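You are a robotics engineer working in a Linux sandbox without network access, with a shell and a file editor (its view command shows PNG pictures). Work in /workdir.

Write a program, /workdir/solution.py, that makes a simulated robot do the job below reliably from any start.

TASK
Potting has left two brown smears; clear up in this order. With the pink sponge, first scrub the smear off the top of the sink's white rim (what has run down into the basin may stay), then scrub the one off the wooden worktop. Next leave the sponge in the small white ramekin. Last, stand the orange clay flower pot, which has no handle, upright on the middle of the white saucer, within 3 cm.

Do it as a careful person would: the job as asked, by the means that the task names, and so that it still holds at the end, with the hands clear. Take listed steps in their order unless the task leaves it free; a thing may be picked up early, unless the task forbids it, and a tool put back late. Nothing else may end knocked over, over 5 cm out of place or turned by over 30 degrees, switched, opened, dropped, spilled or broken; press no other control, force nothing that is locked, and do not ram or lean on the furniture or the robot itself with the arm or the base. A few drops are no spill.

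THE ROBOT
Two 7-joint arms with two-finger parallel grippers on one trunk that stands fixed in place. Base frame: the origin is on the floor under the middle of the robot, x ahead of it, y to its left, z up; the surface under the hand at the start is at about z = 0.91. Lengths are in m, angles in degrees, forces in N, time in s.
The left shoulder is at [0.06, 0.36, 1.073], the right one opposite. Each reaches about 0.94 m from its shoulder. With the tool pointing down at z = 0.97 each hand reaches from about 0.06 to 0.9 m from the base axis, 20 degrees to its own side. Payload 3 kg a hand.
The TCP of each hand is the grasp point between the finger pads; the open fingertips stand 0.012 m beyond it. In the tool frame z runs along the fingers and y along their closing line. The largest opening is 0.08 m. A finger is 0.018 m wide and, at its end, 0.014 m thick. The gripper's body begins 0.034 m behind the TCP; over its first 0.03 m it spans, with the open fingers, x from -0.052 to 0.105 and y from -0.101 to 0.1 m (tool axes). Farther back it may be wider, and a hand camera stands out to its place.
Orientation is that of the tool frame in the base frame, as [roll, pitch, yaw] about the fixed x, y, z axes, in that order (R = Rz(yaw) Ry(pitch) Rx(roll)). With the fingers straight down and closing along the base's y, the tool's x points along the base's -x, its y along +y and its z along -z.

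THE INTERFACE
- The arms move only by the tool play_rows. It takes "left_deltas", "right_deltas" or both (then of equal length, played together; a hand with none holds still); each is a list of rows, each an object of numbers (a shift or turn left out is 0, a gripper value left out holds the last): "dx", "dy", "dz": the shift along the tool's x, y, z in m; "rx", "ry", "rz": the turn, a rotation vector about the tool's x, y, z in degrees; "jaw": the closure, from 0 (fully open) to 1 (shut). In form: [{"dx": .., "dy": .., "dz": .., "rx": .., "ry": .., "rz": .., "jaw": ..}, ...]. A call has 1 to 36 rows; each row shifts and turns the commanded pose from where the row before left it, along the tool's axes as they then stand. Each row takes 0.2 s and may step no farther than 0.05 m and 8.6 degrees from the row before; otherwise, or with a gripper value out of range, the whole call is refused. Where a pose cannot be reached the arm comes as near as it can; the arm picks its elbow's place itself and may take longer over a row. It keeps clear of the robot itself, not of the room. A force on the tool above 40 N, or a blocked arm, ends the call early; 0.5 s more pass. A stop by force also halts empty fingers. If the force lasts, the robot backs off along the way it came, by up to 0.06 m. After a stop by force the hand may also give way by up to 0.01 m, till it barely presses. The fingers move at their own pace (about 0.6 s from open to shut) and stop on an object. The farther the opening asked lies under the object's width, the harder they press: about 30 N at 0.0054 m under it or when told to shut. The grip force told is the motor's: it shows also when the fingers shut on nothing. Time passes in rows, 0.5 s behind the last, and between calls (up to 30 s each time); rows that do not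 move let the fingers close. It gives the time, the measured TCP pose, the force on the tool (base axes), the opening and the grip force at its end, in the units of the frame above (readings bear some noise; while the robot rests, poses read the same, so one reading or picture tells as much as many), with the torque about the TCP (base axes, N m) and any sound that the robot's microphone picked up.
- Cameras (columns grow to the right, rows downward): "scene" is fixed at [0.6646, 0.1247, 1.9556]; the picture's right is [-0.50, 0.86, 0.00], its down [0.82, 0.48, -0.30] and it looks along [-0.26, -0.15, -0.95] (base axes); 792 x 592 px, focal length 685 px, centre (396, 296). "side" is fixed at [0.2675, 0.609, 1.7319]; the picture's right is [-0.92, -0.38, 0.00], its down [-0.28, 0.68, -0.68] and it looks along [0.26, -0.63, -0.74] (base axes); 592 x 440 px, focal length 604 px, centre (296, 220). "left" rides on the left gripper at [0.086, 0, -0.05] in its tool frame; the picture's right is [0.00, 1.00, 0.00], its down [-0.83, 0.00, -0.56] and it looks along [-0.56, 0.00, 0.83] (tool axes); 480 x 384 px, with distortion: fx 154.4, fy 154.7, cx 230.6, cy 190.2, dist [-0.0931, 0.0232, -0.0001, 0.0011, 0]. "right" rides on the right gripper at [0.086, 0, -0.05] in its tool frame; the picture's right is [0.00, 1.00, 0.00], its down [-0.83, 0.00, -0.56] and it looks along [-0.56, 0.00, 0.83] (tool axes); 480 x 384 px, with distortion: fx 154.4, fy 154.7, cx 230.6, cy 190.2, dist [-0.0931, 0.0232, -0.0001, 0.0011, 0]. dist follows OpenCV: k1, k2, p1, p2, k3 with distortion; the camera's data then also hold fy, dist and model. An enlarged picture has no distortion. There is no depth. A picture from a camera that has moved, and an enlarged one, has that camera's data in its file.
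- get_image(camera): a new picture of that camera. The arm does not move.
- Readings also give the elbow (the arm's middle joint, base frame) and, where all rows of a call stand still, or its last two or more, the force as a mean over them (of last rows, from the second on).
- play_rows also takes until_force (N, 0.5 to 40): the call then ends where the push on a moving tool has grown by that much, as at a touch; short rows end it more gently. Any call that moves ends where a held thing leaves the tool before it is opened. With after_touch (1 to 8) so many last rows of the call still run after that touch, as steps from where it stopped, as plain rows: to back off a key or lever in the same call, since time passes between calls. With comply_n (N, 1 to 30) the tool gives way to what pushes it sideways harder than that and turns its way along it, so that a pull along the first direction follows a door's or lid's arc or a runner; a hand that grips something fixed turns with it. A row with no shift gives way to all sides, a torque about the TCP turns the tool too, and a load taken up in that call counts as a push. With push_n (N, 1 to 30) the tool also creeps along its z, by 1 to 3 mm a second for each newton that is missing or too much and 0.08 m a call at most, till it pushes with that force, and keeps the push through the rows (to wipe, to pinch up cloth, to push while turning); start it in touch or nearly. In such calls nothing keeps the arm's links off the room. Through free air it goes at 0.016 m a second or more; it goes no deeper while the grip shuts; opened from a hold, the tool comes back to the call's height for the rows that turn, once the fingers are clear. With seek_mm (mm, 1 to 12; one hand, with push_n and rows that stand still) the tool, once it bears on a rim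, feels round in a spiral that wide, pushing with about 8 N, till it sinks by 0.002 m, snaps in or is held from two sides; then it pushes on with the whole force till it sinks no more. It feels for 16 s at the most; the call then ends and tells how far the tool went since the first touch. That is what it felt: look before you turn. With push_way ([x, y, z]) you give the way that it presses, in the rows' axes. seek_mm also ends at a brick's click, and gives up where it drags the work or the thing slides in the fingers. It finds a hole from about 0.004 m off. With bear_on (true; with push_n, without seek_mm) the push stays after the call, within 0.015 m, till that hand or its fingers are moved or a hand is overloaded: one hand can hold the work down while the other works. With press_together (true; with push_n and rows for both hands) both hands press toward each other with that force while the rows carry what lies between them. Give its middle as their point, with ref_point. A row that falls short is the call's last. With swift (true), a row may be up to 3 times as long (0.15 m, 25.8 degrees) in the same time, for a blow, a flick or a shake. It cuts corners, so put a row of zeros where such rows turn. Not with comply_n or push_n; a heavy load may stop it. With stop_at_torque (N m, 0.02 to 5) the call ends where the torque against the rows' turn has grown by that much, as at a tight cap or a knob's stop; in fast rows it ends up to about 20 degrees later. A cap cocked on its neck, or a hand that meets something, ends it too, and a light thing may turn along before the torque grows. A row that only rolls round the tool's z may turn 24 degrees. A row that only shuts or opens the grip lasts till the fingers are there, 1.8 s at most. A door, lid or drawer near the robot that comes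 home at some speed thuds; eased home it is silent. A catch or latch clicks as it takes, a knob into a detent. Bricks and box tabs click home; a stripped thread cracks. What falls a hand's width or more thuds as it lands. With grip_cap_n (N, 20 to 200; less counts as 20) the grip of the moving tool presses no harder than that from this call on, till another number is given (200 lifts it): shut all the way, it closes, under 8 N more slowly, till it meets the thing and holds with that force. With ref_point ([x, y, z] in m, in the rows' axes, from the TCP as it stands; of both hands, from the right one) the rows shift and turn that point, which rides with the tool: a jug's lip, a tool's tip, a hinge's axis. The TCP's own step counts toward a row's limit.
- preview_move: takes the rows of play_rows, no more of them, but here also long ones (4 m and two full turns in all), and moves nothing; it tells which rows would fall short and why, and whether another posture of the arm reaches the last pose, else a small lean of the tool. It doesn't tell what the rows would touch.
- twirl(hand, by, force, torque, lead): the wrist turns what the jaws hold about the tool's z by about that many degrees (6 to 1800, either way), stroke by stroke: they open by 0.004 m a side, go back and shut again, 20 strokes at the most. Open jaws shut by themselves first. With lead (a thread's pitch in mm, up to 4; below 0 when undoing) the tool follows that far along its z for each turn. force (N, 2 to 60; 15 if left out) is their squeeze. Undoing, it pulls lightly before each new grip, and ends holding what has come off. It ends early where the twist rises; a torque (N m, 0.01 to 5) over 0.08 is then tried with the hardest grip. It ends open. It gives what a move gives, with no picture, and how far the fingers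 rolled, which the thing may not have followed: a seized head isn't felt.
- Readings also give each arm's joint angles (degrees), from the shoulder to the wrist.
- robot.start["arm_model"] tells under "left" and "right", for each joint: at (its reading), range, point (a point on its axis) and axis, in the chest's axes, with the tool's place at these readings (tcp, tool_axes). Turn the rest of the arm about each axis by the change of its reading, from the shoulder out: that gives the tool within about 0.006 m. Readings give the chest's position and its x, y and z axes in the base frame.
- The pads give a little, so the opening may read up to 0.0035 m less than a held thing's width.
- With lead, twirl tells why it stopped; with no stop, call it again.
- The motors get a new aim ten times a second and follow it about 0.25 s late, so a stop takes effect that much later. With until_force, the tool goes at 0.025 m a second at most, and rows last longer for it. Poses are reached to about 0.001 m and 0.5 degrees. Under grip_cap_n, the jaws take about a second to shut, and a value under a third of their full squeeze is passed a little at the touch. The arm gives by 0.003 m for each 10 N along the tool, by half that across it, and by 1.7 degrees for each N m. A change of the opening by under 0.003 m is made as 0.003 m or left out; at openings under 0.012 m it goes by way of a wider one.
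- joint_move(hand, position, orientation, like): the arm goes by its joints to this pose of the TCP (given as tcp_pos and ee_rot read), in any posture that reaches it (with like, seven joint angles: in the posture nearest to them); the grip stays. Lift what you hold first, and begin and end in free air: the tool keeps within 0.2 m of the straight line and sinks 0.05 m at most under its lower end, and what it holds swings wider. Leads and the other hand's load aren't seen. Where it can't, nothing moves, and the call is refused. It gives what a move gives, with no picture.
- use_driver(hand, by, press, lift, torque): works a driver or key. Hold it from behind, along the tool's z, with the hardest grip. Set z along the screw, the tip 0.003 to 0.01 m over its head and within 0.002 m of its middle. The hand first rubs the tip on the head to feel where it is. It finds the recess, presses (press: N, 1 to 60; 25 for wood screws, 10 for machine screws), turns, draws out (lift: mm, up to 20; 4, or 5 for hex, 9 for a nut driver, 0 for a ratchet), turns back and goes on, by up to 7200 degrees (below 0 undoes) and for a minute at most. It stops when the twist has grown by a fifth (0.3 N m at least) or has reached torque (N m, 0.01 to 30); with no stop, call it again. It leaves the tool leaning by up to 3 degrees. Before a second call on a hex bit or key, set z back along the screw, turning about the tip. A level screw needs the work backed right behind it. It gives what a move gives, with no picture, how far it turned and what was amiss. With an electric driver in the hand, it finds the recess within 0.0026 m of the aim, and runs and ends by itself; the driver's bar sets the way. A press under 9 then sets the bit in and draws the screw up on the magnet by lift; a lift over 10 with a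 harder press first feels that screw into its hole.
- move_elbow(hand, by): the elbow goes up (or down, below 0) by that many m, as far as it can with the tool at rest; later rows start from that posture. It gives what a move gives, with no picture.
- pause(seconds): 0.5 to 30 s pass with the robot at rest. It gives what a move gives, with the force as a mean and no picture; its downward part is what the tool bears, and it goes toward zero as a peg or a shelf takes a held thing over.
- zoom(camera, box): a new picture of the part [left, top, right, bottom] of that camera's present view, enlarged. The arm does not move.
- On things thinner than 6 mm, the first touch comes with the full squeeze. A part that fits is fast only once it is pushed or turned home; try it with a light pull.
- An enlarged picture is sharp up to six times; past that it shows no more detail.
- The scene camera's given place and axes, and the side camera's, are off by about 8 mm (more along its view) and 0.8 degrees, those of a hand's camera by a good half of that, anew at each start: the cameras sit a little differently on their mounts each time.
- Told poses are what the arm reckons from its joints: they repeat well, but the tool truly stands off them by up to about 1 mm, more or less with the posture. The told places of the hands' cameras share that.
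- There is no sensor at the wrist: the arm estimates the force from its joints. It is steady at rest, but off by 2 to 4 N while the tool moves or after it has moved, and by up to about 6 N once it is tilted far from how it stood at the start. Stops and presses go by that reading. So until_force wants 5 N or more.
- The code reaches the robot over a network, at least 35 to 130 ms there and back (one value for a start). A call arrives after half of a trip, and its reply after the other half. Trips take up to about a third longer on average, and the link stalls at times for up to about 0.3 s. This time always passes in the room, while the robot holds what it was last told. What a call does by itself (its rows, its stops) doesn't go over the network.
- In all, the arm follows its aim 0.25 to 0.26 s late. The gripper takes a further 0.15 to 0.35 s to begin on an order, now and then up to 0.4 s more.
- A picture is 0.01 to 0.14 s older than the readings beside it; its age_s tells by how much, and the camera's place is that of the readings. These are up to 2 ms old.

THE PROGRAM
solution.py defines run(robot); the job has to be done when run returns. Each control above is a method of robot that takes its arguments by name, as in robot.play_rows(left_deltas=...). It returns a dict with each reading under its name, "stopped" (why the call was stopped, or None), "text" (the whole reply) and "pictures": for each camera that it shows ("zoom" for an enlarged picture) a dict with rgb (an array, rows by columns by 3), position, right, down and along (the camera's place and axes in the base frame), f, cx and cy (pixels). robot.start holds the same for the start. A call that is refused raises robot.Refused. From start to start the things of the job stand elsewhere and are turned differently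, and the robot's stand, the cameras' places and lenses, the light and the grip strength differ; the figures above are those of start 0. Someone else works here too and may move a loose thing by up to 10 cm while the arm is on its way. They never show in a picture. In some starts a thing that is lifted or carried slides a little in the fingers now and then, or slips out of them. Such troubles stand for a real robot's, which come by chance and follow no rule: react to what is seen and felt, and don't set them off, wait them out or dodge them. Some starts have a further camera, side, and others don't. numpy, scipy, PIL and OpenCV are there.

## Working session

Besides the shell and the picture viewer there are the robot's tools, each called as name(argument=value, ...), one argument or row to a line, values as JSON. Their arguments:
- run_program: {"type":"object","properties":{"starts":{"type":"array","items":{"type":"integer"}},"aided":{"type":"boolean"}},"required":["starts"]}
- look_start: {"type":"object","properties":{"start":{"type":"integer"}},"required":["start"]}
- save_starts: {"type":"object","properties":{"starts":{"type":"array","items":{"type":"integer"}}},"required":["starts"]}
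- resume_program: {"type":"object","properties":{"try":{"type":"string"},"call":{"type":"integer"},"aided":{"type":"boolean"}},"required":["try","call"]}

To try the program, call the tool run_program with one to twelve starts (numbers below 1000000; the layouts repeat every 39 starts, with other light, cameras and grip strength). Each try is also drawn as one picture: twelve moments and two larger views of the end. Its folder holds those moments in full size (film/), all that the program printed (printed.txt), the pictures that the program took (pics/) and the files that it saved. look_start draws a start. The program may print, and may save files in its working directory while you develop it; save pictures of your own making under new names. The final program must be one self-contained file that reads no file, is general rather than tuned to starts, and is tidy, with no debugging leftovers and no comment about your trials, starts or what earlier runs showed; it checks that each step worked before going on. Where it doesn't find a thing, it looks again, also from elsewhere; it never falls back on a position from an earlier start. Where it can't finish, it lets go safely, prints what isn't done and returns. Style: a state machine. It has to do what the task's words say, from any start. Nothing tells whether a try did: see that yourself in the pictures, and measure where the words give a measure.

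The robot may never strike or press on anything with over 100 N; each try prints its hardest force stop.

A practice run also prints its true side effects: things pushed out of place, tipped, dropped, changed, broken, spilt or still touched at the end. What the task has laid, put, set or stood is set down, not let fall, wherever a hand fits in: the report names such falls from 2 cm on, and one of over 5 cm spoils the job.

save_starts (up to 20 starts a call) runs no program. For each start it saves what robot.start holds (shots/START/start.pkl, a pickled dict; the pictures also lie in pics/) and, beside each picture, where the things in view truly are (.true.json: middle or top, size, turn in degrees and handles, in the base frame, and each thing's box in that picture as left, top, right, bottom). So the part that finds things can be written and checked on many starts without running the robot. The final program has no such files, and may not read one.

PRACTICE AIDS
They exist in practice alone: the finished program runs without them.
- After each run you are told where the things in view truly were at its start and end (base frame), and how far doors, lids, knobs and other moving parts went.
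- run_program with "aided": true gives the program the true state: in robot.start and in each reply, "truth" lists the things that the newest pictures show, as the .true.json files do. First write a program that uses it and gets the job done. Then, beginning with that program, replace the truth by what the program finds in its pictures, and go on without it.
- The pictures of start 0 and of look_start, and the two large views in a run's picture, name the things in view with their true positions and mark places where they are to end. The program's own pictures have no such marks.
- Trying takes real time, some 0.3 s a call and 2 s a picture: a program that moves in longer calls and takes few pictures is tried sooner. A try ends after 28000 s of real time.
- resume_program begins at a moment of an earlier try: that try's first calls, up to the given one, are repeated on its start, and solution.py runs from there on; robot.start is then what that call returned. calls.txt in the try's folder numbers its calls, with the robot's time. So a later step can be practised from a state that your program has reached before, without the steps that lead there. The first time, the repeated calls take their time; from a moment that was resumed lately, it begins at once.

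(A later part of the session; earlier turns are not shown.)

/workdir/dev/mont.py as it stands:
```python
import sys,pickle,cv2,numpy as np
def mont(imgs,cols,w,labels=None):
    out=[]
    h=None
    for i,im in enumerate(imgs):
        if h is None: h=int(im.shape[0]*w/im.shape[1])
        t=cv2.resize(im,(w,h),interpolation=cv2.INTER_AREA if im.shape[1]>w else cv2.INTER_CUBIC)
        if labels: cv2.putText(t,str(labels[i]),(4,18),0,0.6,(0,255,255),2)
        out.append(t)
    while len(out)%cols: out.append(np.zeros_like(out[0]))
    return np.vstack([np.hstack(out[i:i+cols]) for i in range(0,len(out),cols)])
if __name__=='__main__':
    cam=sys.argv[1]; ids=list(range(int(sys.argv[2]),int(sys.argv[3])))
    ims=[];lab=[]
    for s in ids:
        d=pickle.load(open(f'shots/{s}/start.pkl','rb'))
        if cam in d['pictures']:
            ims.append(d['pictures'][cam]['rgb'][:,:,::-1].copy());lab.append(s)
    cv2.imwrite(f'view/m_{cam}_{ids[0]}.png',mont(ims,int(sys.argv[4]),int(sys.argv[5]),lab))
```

View /workdir/view/v.png

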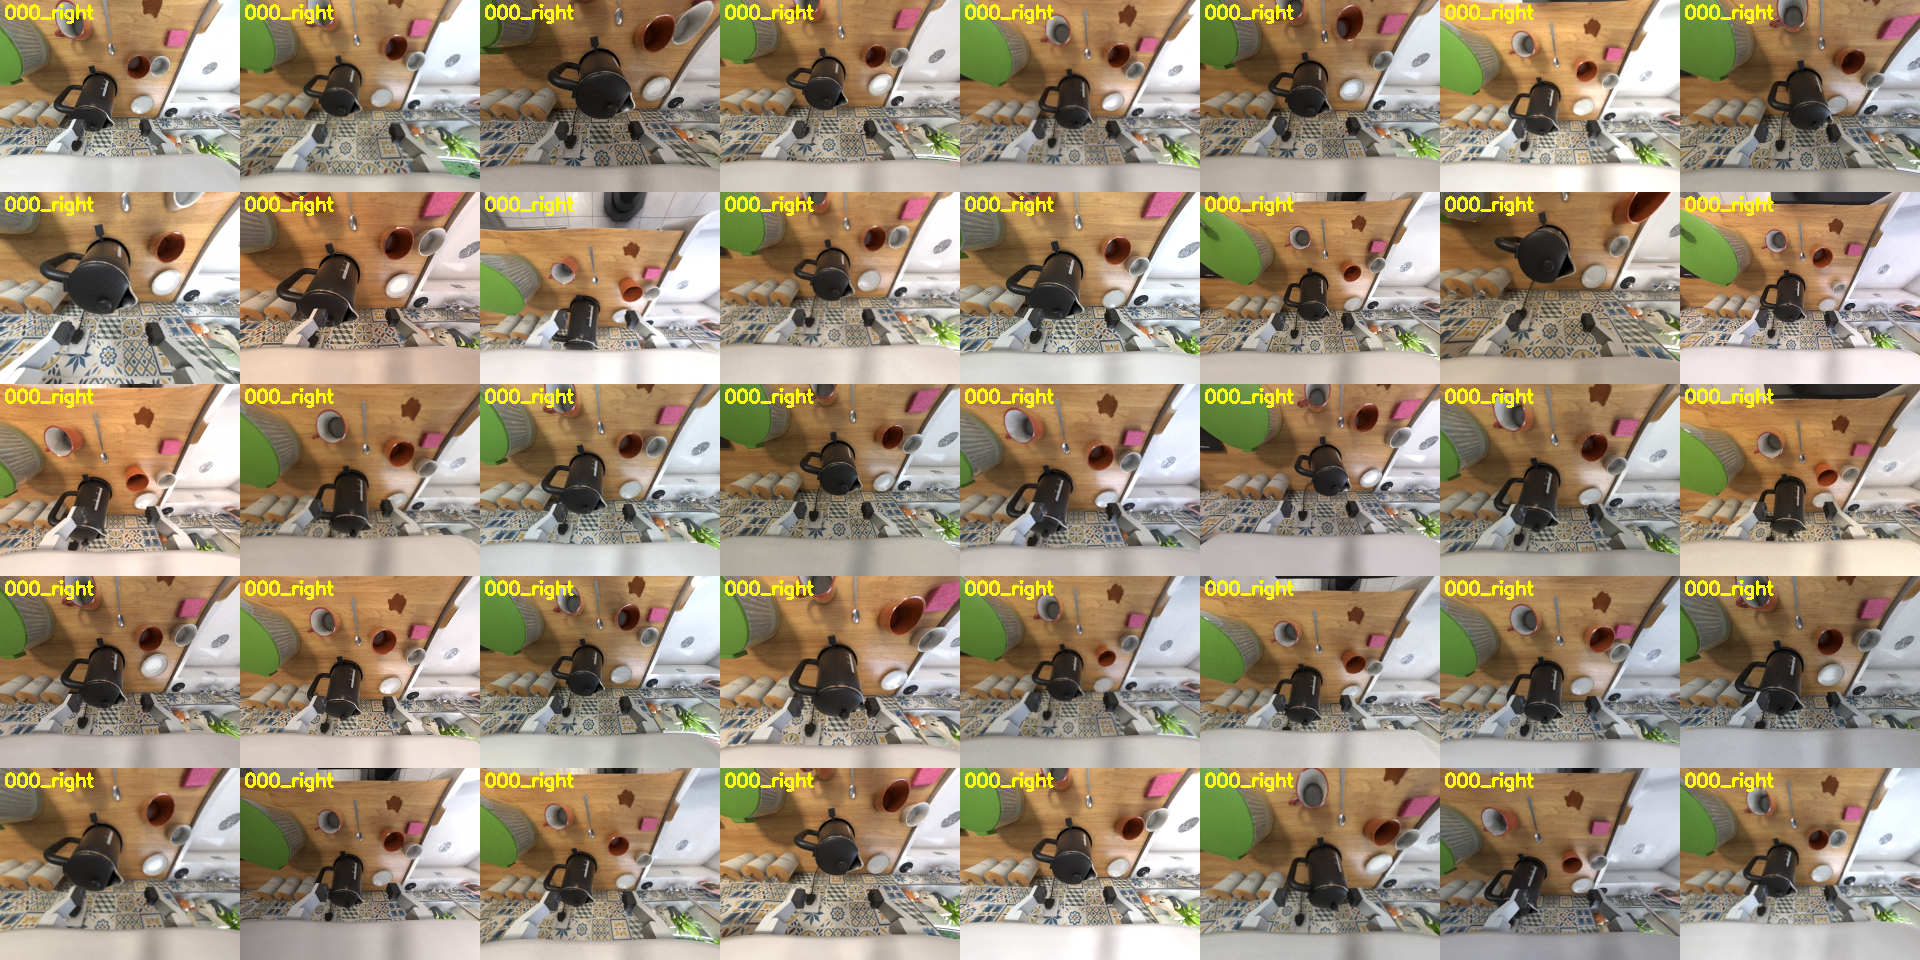

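```bash
cd /workdir; python3 - <<'E'
import pickle,numpy as np,glob,cv2,sys
sys.path.insert(0,'dev')
from mont import mont
ims=[]
for f in ['009_start8/p07_ramekin_right','009_start34/p06_pot_right','009_start14/p08_sponge_right','009_start28/p04_s3_right']:
    im=pickle.load(open(f'runs/{f}.pkl','rb'))['pic']['rgb']
    L=np.log(cv2.GaussianBlur(im.astype(np.float32),(0,0),.8)+8)
    u=L[...,0]-L[...,1]; v=L[...,1]-L[...,2]
    m=(u>.15)&(u<.5)&(v>.3)&(v<1)
    uw,vw=np.median(u[m]),np.median(v[m]); print(f,uw,vw)
    cm=lambda a,lo,hi:cv2.applyColorMap(np.uint8(np.clip((a-lo)/(hi-lo),0,1)*255),cv2.COLORMAP_TURBO)
    ims+=[im[...,::-1].copy(),cm(u-uw,-.5,.5),cm(v-vw,-.75,.75),cm(u-.55*v-(uw-.55*vw),-.5,.5)]
cv2.imwrite('view/v.png',mont(ims,4,420))
E
```

```text
009_start8/p07_ramekin_right 0.25491905 0.3825984
009_start34/p06_pot_right 0.3085518 0.45331526
009_start14/p08_sponge_right 0.29898024 0.45028496
009_start28/p04_s3_right 0.270092 0.41751027
```

View /workdir/view/v.png

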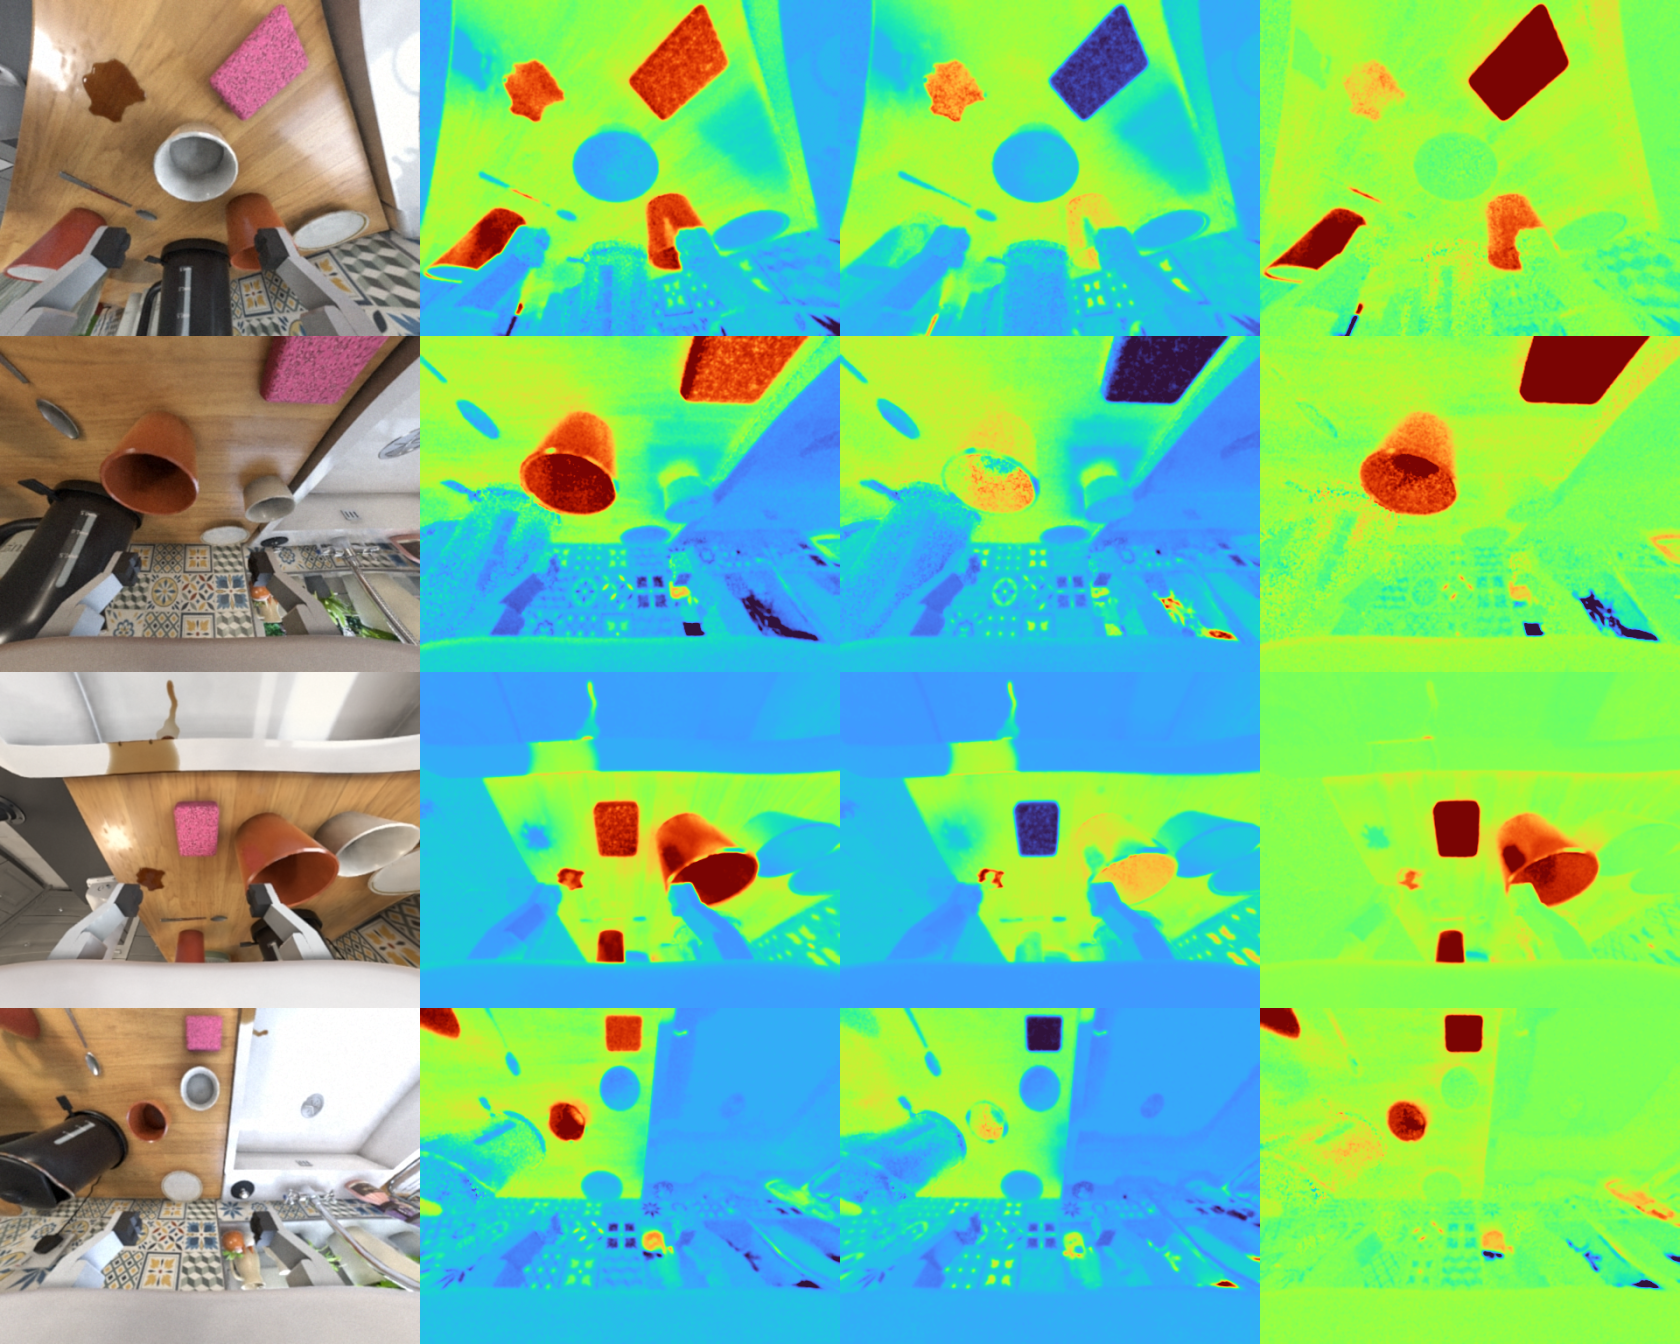

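```bash
cd /workdir; ls; ls dev runs; cat dev/lib0.py; nproc; free -g
```

```text
dev
pics
runs
shots
solution.py
start0
view
dev:
e1.py
e2.py
e3.py
e4.py
e5.py
e6.py
e7.py
lib0.py
mont.py
tab.py
v.py

runs:
003_start0
004_start0
005_start0
006_start0
007_start34
008_start0
009_start1
009_start10
009_start14
009_start19
009_start28
009_start30
009_start34
009_start8
import numpy as np, cv2, pickle, json
from scipy.spatial.transform import Rotation as Rot
np.set_printoptions(precision=4,suppress=True,linewidth=160)
def down(yaw=0.,pitch=0.,roll=0.):
    base=np.diag([-1.,1,-1])
    return Rot.from_euler('z',yaw,degrees=True).as_matrix()@base@Rot.from_euler('yx',[pitch,roll],degrees=True).as_matrix()
class B:
    def __init__(s,robot):
        s.r=robot; s.last=robot.start; s.n=0; s.log=[]
    def pose(s,h):
        return np.array(s.last[h+'_tcp_pos']),Rot.from_euler('xyz',s.last[h+'_ee_rot'],degrees=True).as_matrix()
    def rows(s,p,R,way,step=.04,ang=8):
        rows=[]
        for w in way:
            q,Q=np.array(w[0],float),w[1] if len(w)>1 and w[1] is not None else R
            rv=Rot.from_matrix(R.T@Q).as_rotvec()
            n=int(max(1,np.ceil(np.linalg.norm(q-p)/step),np.ceil(np.degrees(np.linalg.norm(rv))/ang)))
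            dR=Rot.from_rotvec(rv/n).as_matrix(); d=(q-p)/n
            for i in range(n):
                t=R.T@d; r=np.degrees(rv/n)
                rows.append(dict(dx=t[0],dy=t[1],dz=t[2],rx=r[0],ry=r[1],rz=r[2])); R=R@dR
            p=q
        return [{k:float(v) for k,v in r.items()} for r in rows]
    def play(s,h,rows,tag='',**kw):
        for i in range(0,len(rows),36):
            s.last=s.r.play_rows(**{h+'_deltas':rows[i:i+36]},**kw)
            if s.last['stopped']: break
        s.show(h,tag); return s.last
    def show(s,h,tag=''):
        l=s.last
        print(tag,h,'t',l['clock'],l[h+'_tcp_pos'],l[h+'_ee_rot'],'F',l[h+'_force'],'M',l[h+'_moment'],'op',l[h+'_opening'],l[h+'_grip_force'],'STOP' if l['stopped'] else '',l['stopped'] or '')
    def go(s,h,p,R=None,step=.04,tag='go',jaw=None,**kw):
        rows=s.rows(*s.pose(h),[(p,R)],step)
        if jaw is not None: rows[0]['jaw']=jaw
        return s.play(h,rows,tag,**kw)
    def jaw(s,h,opening,**kw):
        return s.play(h,[{'jaw':float(np.clip(1-opening/.08,0,1))},{},{}],'jaw',**kw)
    def keep(s,r,name,tag):
        p=r['pictures'][name]; s.n+=1
        print('pic',s.n,tag,name)
        pickle.dump(dict(pic=p,read={k:v for k,v in r.items() if k!='pictures'}),open(f'p{s.n:02d}_{tag}.pkl','wb'))
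        if 'left_tcp_pos' in r: s.last=r
        return p
    def pic(s,cam,tag=''):
        return s.keep(s.r.get_image(camera=cam),cam,tag+'_'+cam)
    def zoom_at(s,cam,P,half,tag=''):
        c=s.r.start['pictures'][cam]
        if cam in('left','right'):
            p,R=s.pose(cam); pos=p+R@[.086,0,-.05]; A=np.array([[0,1,0],[-.8275,0,-.5615],[-.5615,0,.8275]])@R.T
        else: pos=c['position']; A=np.array([c['right'],c['down'],c['along']])
        v=A@(np.array(P)-pos); u=np.array([c['cx'],c['cy']])+c['f']*v[:2]/v[2]; hw=c['f']*half/v[2]
        H,W=c['rgb'].shape[:2]; hh=hw*H/W
        u[0]=np.clip(u[0],hw,W-hw);u[1]=np.clip(u[1],hh,H-hh)
        return s.keep(s.r.zoom(camera=cam,box=[int(u[0]-hw),int(u[1]-hh),int(u[0]+hw),int(u[1]+hh)]),'zoom',tag+'_z'+cam)
    def truth(s,name,r=None):
        t=(r or s.last).get('truth')
        if isinstance(t,dict): t=t.get('things',t)
        for x in t or []:
            if x['name']==name: return x
2
               total        used        free      shared  buff/cache   available
Mem:               3           0           3           0           0           3
Swap:              0           0           0
```

```bash
cd /workdir; cat dev/v.py; cat dev/mont.py; cat dev/e7.py; cat dev/e6.py; cat dev/e5.py; python3 -c "import scipy,cv2,numpy,sys;print(scipy.__version__,cv2.__version__,numpy.__version__,sys.version)"
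```

```text
import sys,cv2,glob
sys.path.insert(0,'dev')
from mont import mont
# usage: v.py cols width files...
fs=sys.argv[3:]
ims=[]
for f in fs:
    if f.endswith('.pkl'):
        import pickle
        ims.append(pickle.load(open(f,'rb'))['pic']['rgb'][:,:,::-1].copy())
    else: ims.append(cv2.imread(f))
cv2.imwrite('view/v.png',mont(ims,int(sys.argv[1]),int(sys.argv[2]),[f.split('/')[-1][:-4] for f in fs]))
import sys,pickle,cv2,numpy as np
def mont(imgs,cols,w,labels=None):
    out=[]
    h=None
    for i,im in enumerate(imgs):
        if h is None: h=int(im.shape[0]*w/im.shape[1])
        t=cv2.resize(im,(w,h),interpolation=cv2.INTER_AREA if im.shape[1]>w else cv2.INTER_CUBIC)
        if labels: cv2.putText(t,str(labels[i]),(4,18),0,0.6,(0,255,255),2)
        out.append(t)
    while len(out)%cols: out.append(np.zeros_like(out[0]))
    return np.vstack([np.hstack(out[i:i+cols]) for i in range(0,len(out),cols)])
if __name__=='__main__':
    cam=sys.argv[1]; ids=list(range(int(sys.argv[2]),int(sys.argv[3])))
    ims=[];lab=[]
    for s in ids:
        d=pickle.load(open(f'shots/{s}/start.pkl','rb'))
        if cam in d['pictures']:
            ims.append(d['pictures'][cam]['rgb'][:,:,::-1].copy());lab.append(s)
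    cv2.imwrite(f'view/m_{cam}_{ids[0]}.png',mont(ims,int(sys.argv[4]),int(sys.argv[5]),lab))
def run(robot):
    b=B(robot); h='right'; b.show=lambda *a:None
    import builtins
    W={n:np.array(b.truth(n)['centre']) for n in('pink sponge','ramekin','flower pot','saucer')}
    def pic(tag):
        b.pic(h,tag)
        for n in W:
            if b.truth(n): W[n]=np.array(b.truth(n)['centre'])
    pr=builtins.print; builtins.print=lambda *a:None
    p,R=b.pose('left'); b.play('left',b.rows(p,R,[([p[0]-.05,p[1],1.29],R),([.38,.36,1.29],down(0))],step=.049))
    p,R=b.pose(h); b.play(h,b.rows(p,R,[([*p[:2],1.26],R),([.38,-.22,1.24],down(0))],step=.049)); pic('s1')
    b.go(h,[.38,.02,1.24],down(0),step=.049); pic('s2')
    b.keep(robot.zoom(camera=h,box=[130,190,330,350]),'zoom','fingers')
    b.go(h,[.60,-.08,1.24],down(0),step=.049); pic('s3')
    X=W['saucer']; b.go(h,[X[0]-.07,X[1],1.08],down(15,-20),step=.049); pic('saucer')
    X=W['flower pot']; b.go(h,[X[0],X[1]+.04,1.06],down(0,-20),step=.049); pic('pot')
    X=W['ramekin']; b.go(h,[X[0],X[1],1.03],down(-45),step=.049); pic('ramekin')
    X=W['pink sponge']; b.go(h,[X[0],X[1],1.02],down(-90),step=.049); pic('sponge')
    builtins.print=pr
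def run(robot):
    b=B(robot); h='left'; b.show=lambda *a:None
    b.r.start['pictures']=b.r.get_image(camera='left')['pictures']
    def look(tag,P,half=.07):
        b.zoom_at(h,P,half,tag)
        s=b.truth('pink sponge'); r=b.truth('ramekin')
        print('  T',b.last[h+'_force'],s['centre'],[c[2] for c in s['corners']],s['top_z'],r['centre'],r['tilt'])
    Y=down(-90)
    b.go(h,[.533,-.02,1.0],Y)
    X0=np.array([.63,-.024]); X=X0+OFF
    b.go(h,[*X,1.0],Y)
    b.go(h,[*X,.969],Y,step=.004); b.play(h,[{},{}]); look('in',[*X,.95])
    b.play(h,[{'jaw':float(j)} for j in np.linspace(.65,.25,5)]+[{},{}]); look('open',[*X,.95])
    b.go(h,[*X,.995],Y,step=.005)
    b.jaw(h,.016); look('shut',[*X,.95])
    for z in (.965,.955,.949):
        b.go(h,[*X,z],Y,step=.004); b.play(h,[{},{},{}],'rest'); print(z,b.last[h+'_force'])
    look('pressed',[*X,.95])
    b.go(h,[*X,1.0],Y,step=.008)
    b.go(h,[X[0],X[1]-.08,1.05],Y)
    look('out',[*X,.94])
    for d in (.014,-.014):
        b.go(h,[X0[0],X0[1]+d,1.0],Y)
        b.go(h,[X0[0],X0[1]+d,.97],Y,step=.01)
        b.go(h,[X0[0],X0[1]+d,.951],Y,step=.004)
        b.go(h,[X0[0],X0[1]+d,1.0],Y,step=.008)
    b.go(h,[X[0],X[1]-.08,1.05],Y)
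    look('out',[*X,.94])
def run(robot):
    b=B(robot); h='right'
    def look(tag,P,half=.07):
        b.zoom_at(h,P,half,tag)
        T={n:b.truth(n) for n in('pink sponge','ramekin','flower pot','saucer')}
        s=T['pink sponge']
        print('  T',s and (s['centre'],s['corners'],s['top_z']),[(t['centre'],t['tilt']) for n,t in T.items() if t and n!='pink sponge'])
        for n,t in T.items():
            if t: W[n]=np.array(t['centre'])
    W={n:np.array(b.truth(n)['centre']) for n in('pink sponge','ramekin','flower pot','saucer')}
    b.go('left',[.42,.32,1.3],down(0))
    Y=down(0)
    S=W['pink sponge']; S0=S.copy()
    b.go(h,[.42,-.2,1.25],Y)
    b.go(h,[*S[:2],1.05],Y)
    b.go(h,[*S[:2],.97],Y); look('pre',S,.1); S=W['pink sponge']
    b.go(h,[*S[:2],.97],Y)
    b.go(h,[*S[:2],.936],Y,step=.01)
    b.jaw(h,.036); b.jaw(h,.036); look('grip',[*S[:2],.93])
    b.go(h,[*S[:2],.99],Y,step=.02); look('lift',[*S[:2],.98])
    y=S0[1]+.084; x=S0[0]-.03
    b.go(h,[x,y,.99],Y)
    b.go(h,[x,y,.965],Y,step=.01)
    for z in (.958,.954,.951): b.go(h,[x,y,z],Y,step=.002); b.play(h,[{},{},{}],'rest')
    look('press',[x,y,.94])
    p,R=b.pose(h)
    b.play(h,b.rows(p,R,[([x+.04,y,.951],Y),([x-.04,y,.951],Y)]*2,step=.0121),'scrub')
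    b.go(h,[x-.04,y,1.0],Y,step=.02)
    b.go(h,[x+.08,y-.02,1.03],Y); look('rim',[x,y,.93],.09)
    for i in range(2):
        X=W['ramekin'][:2]
        b.go(h,[*X,1.03],Y)
        b.go(h,[*X,.99],Y,step=.02); look('above',[*X,.96],.09)
        if np.linalg.norm(X-W['ramekin'][:2])<.003: break
        b.go(h,[*X,1.03],Y)
    b.go(h,[*X,.969],Y,step=.004); look('in',[*X,.95])
    b.play(h,[{'jaw':float(j)} for j in np.linspace(.55,.05,6)]+[{},{}],'open'); look('open',[*X,.95])
    b.go(h,[*X,.99],Y,step=.005)
    b.jaw(h,.02); b.jaw(h,.02)
    for z in (.97,.96,.954,.951):
        b.go(h,[*X,z],Y,step=.003); b.play(h,[{},{},{}],'rest')
    look('pressed',[*X,.95])
    b.go(h,[*X,1.04],Y,step=.01); b.go(h,[X[0]+.06,X[1],1.05],Y); look('out',[*X,.94])
    G=down(15,-20); side=np.array([np.sin(np.radians(15)),-np.cos(np.radians(15))])*-.0425
    for i in range(2):
        X=W['flower pot'][:2]
        b.go(h,[*(X+side),1.08],G,jaw=.5)
        b.go(h,[*(X+side),1.015],G,step=.02); look('pot',[*X,.97],.1)
        if np.linalg.norm(X-W['flower pot'][:2])<.003: break
        b.go(h,[*(X+side),1.08],G)
    b.go(h,[*(X+side),.98],G,step=.01)
    b.play(h,[{'jaw':1.0},{},{},{}],'shut'); b.pic(h,'gripped')
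    b.go(h,[*(X+side),1.05],G,step=.015); b.play(h,[{},{},{}],'rest'); look('lifted',[*X,1.02],.1)
    for i in range(2):
        X=W['saucer'][:2]
        b.go(h,[*(X+side),1.05],G,step=.02)
        b.go(h,[*(X+side),1.012],G,step=.01); b.pic(h,'saucer'); look('saucer',[*X,.95],.1)
        if np.linalg.norm(X-W['saucer'][:2])<.003: break
        b.go(h,[*(X+side),1.05],G)
    b.go(h,[*(X+side),.98],G,step=.0015,until_force=5,tag='touch'); b.play(h,[{},{},{}],'rest'); look('down',[*X,.95],.1)
    b.jaw(h,.035)
    b.go(h,[*(X+side),1.06],G,step=.01); look('end',[*X,.95],.12)
    b.go(h,[.5,-.15,1.2],down(0))
1.16.1 4.12.0 2.3.5 3.13.15 (main, Aug  5 2026, 12:25:43) [GCC 15.3.0]
```

View /workdir/start0/pics/000_scene.png

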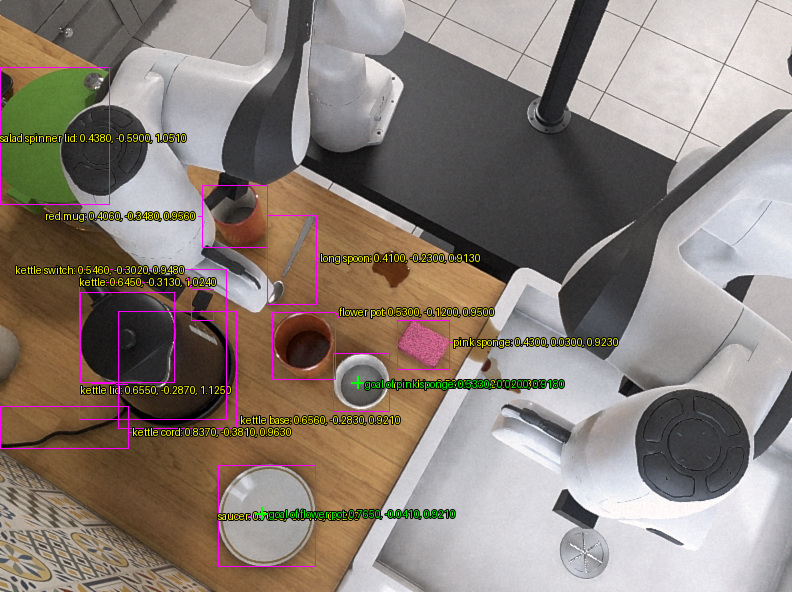

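```bash
cd /workdir; ls runs/009_start1; python3 dev/v.py 4 480 runs/009_start14/p0*.pkl runs/009_start30/p0[1245678]*.pkl; python3 - <<'E'
import pickle
d=pickle.load(open('runs/009_start14/p02_s2_right.pkl','rb'))
print(d['read'].keys())
for t in d['read']['truth']: print(t)
print({k:v for k,v in d['pic'].items() if k!='rgb'})
E
```

```text
calls.txt
film
film.png
p01_s1_right.pkl
p02_s2_right.pkl
p03_fingers.pkl
p04_s3_right.pkl
p05_saucer_right.pkl
p06_pot_right.pkl
p07_ramekin_right.pkl
p08_sponge_right.pkl
pics
printed.txt
solution.py
dict_keys(['stopped', 'text', 'taken', 'truth'])
{'name': 'pink sponge', 'centre': [0.38, 0.03, 0.923], 'corners': [[0.403, -0.003, 0.924], [0.403, 0.063, 0.924], [0.357, 0.063, 0.924], [0.357, -0.003, 0.924]], 'top_z': 0.935}
{'name': 'ramekin', 'centre': [0.589, 0.014, 0.933], 'size': [0.084, 0.084, 0.045], 'yaw': -77.0, 'tilt': 0, 'foot_top_z': [0.91, 0.955]}
{'name': 'flower pot', 'centre': [0.472, 0.008, 0.95], 'size': [0.09, 0.09, 0.08], 'yaw': 6.0, 'tilt': 0, 'foot_top_z': [0.91, 0.99]}
{'name': 'saucer', 'centre': [0.747, -0.043, 0.92], 'size': [0.14, 0.14, 0.021], 'yaw': -95.0, 'tilt': 0, 'foot_top_z': [0.91, 0.931]}
{'name': 'tap spout', 'centre': [0.712, 0.395, 1.175], 'handles': [[0.695, 0.395, 1.245]], 'moves': 'turns', 'axis': [0.0, 0.0, 1.0], 'pivot': [0.78, 0.395, 1.02], 'now': 0.0, 'shut_open': [-50.0, 50.0]}
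{'name': 'kettle lid', 'centre': [0.605, -0.287, 1.125], 'handles': [[0.611, -0.271, 1.148]], 'moves': 'turns', 'axis': [0.94, -0.34, 0.0], 'pivot': [0.585, -0.341, 1.125], 'now': -0.0, 'shut_open': [0.0, 82.0]}
{'name': 'long spoon', 'centre': [0.36, -0.23, 0.913], 'size': [0.027, 0.17, 0.006], 'yaw': -82.0, 'tilt': 0, 'foot_top_z': [0.91, 0.916]}
{'position': array([0.2938, 0.0212, 1.2898]), 'right': array([ 1.e-04,  1.e+00, -2.e-03]), 'down': array([0.8281, 0.0011, 0.5607]), 'along': array([ 0.5607, -0.0017, -0.8281]), 'f': 154.4, 'cx': 230.6, 'cy': 190.2, 'fy': 154.7, 'dist': array([-0.0931,  0.0232, -0.0001,  0.0011,  0.    ]), 'model': 'radial', 'age_s': 0.023}
```

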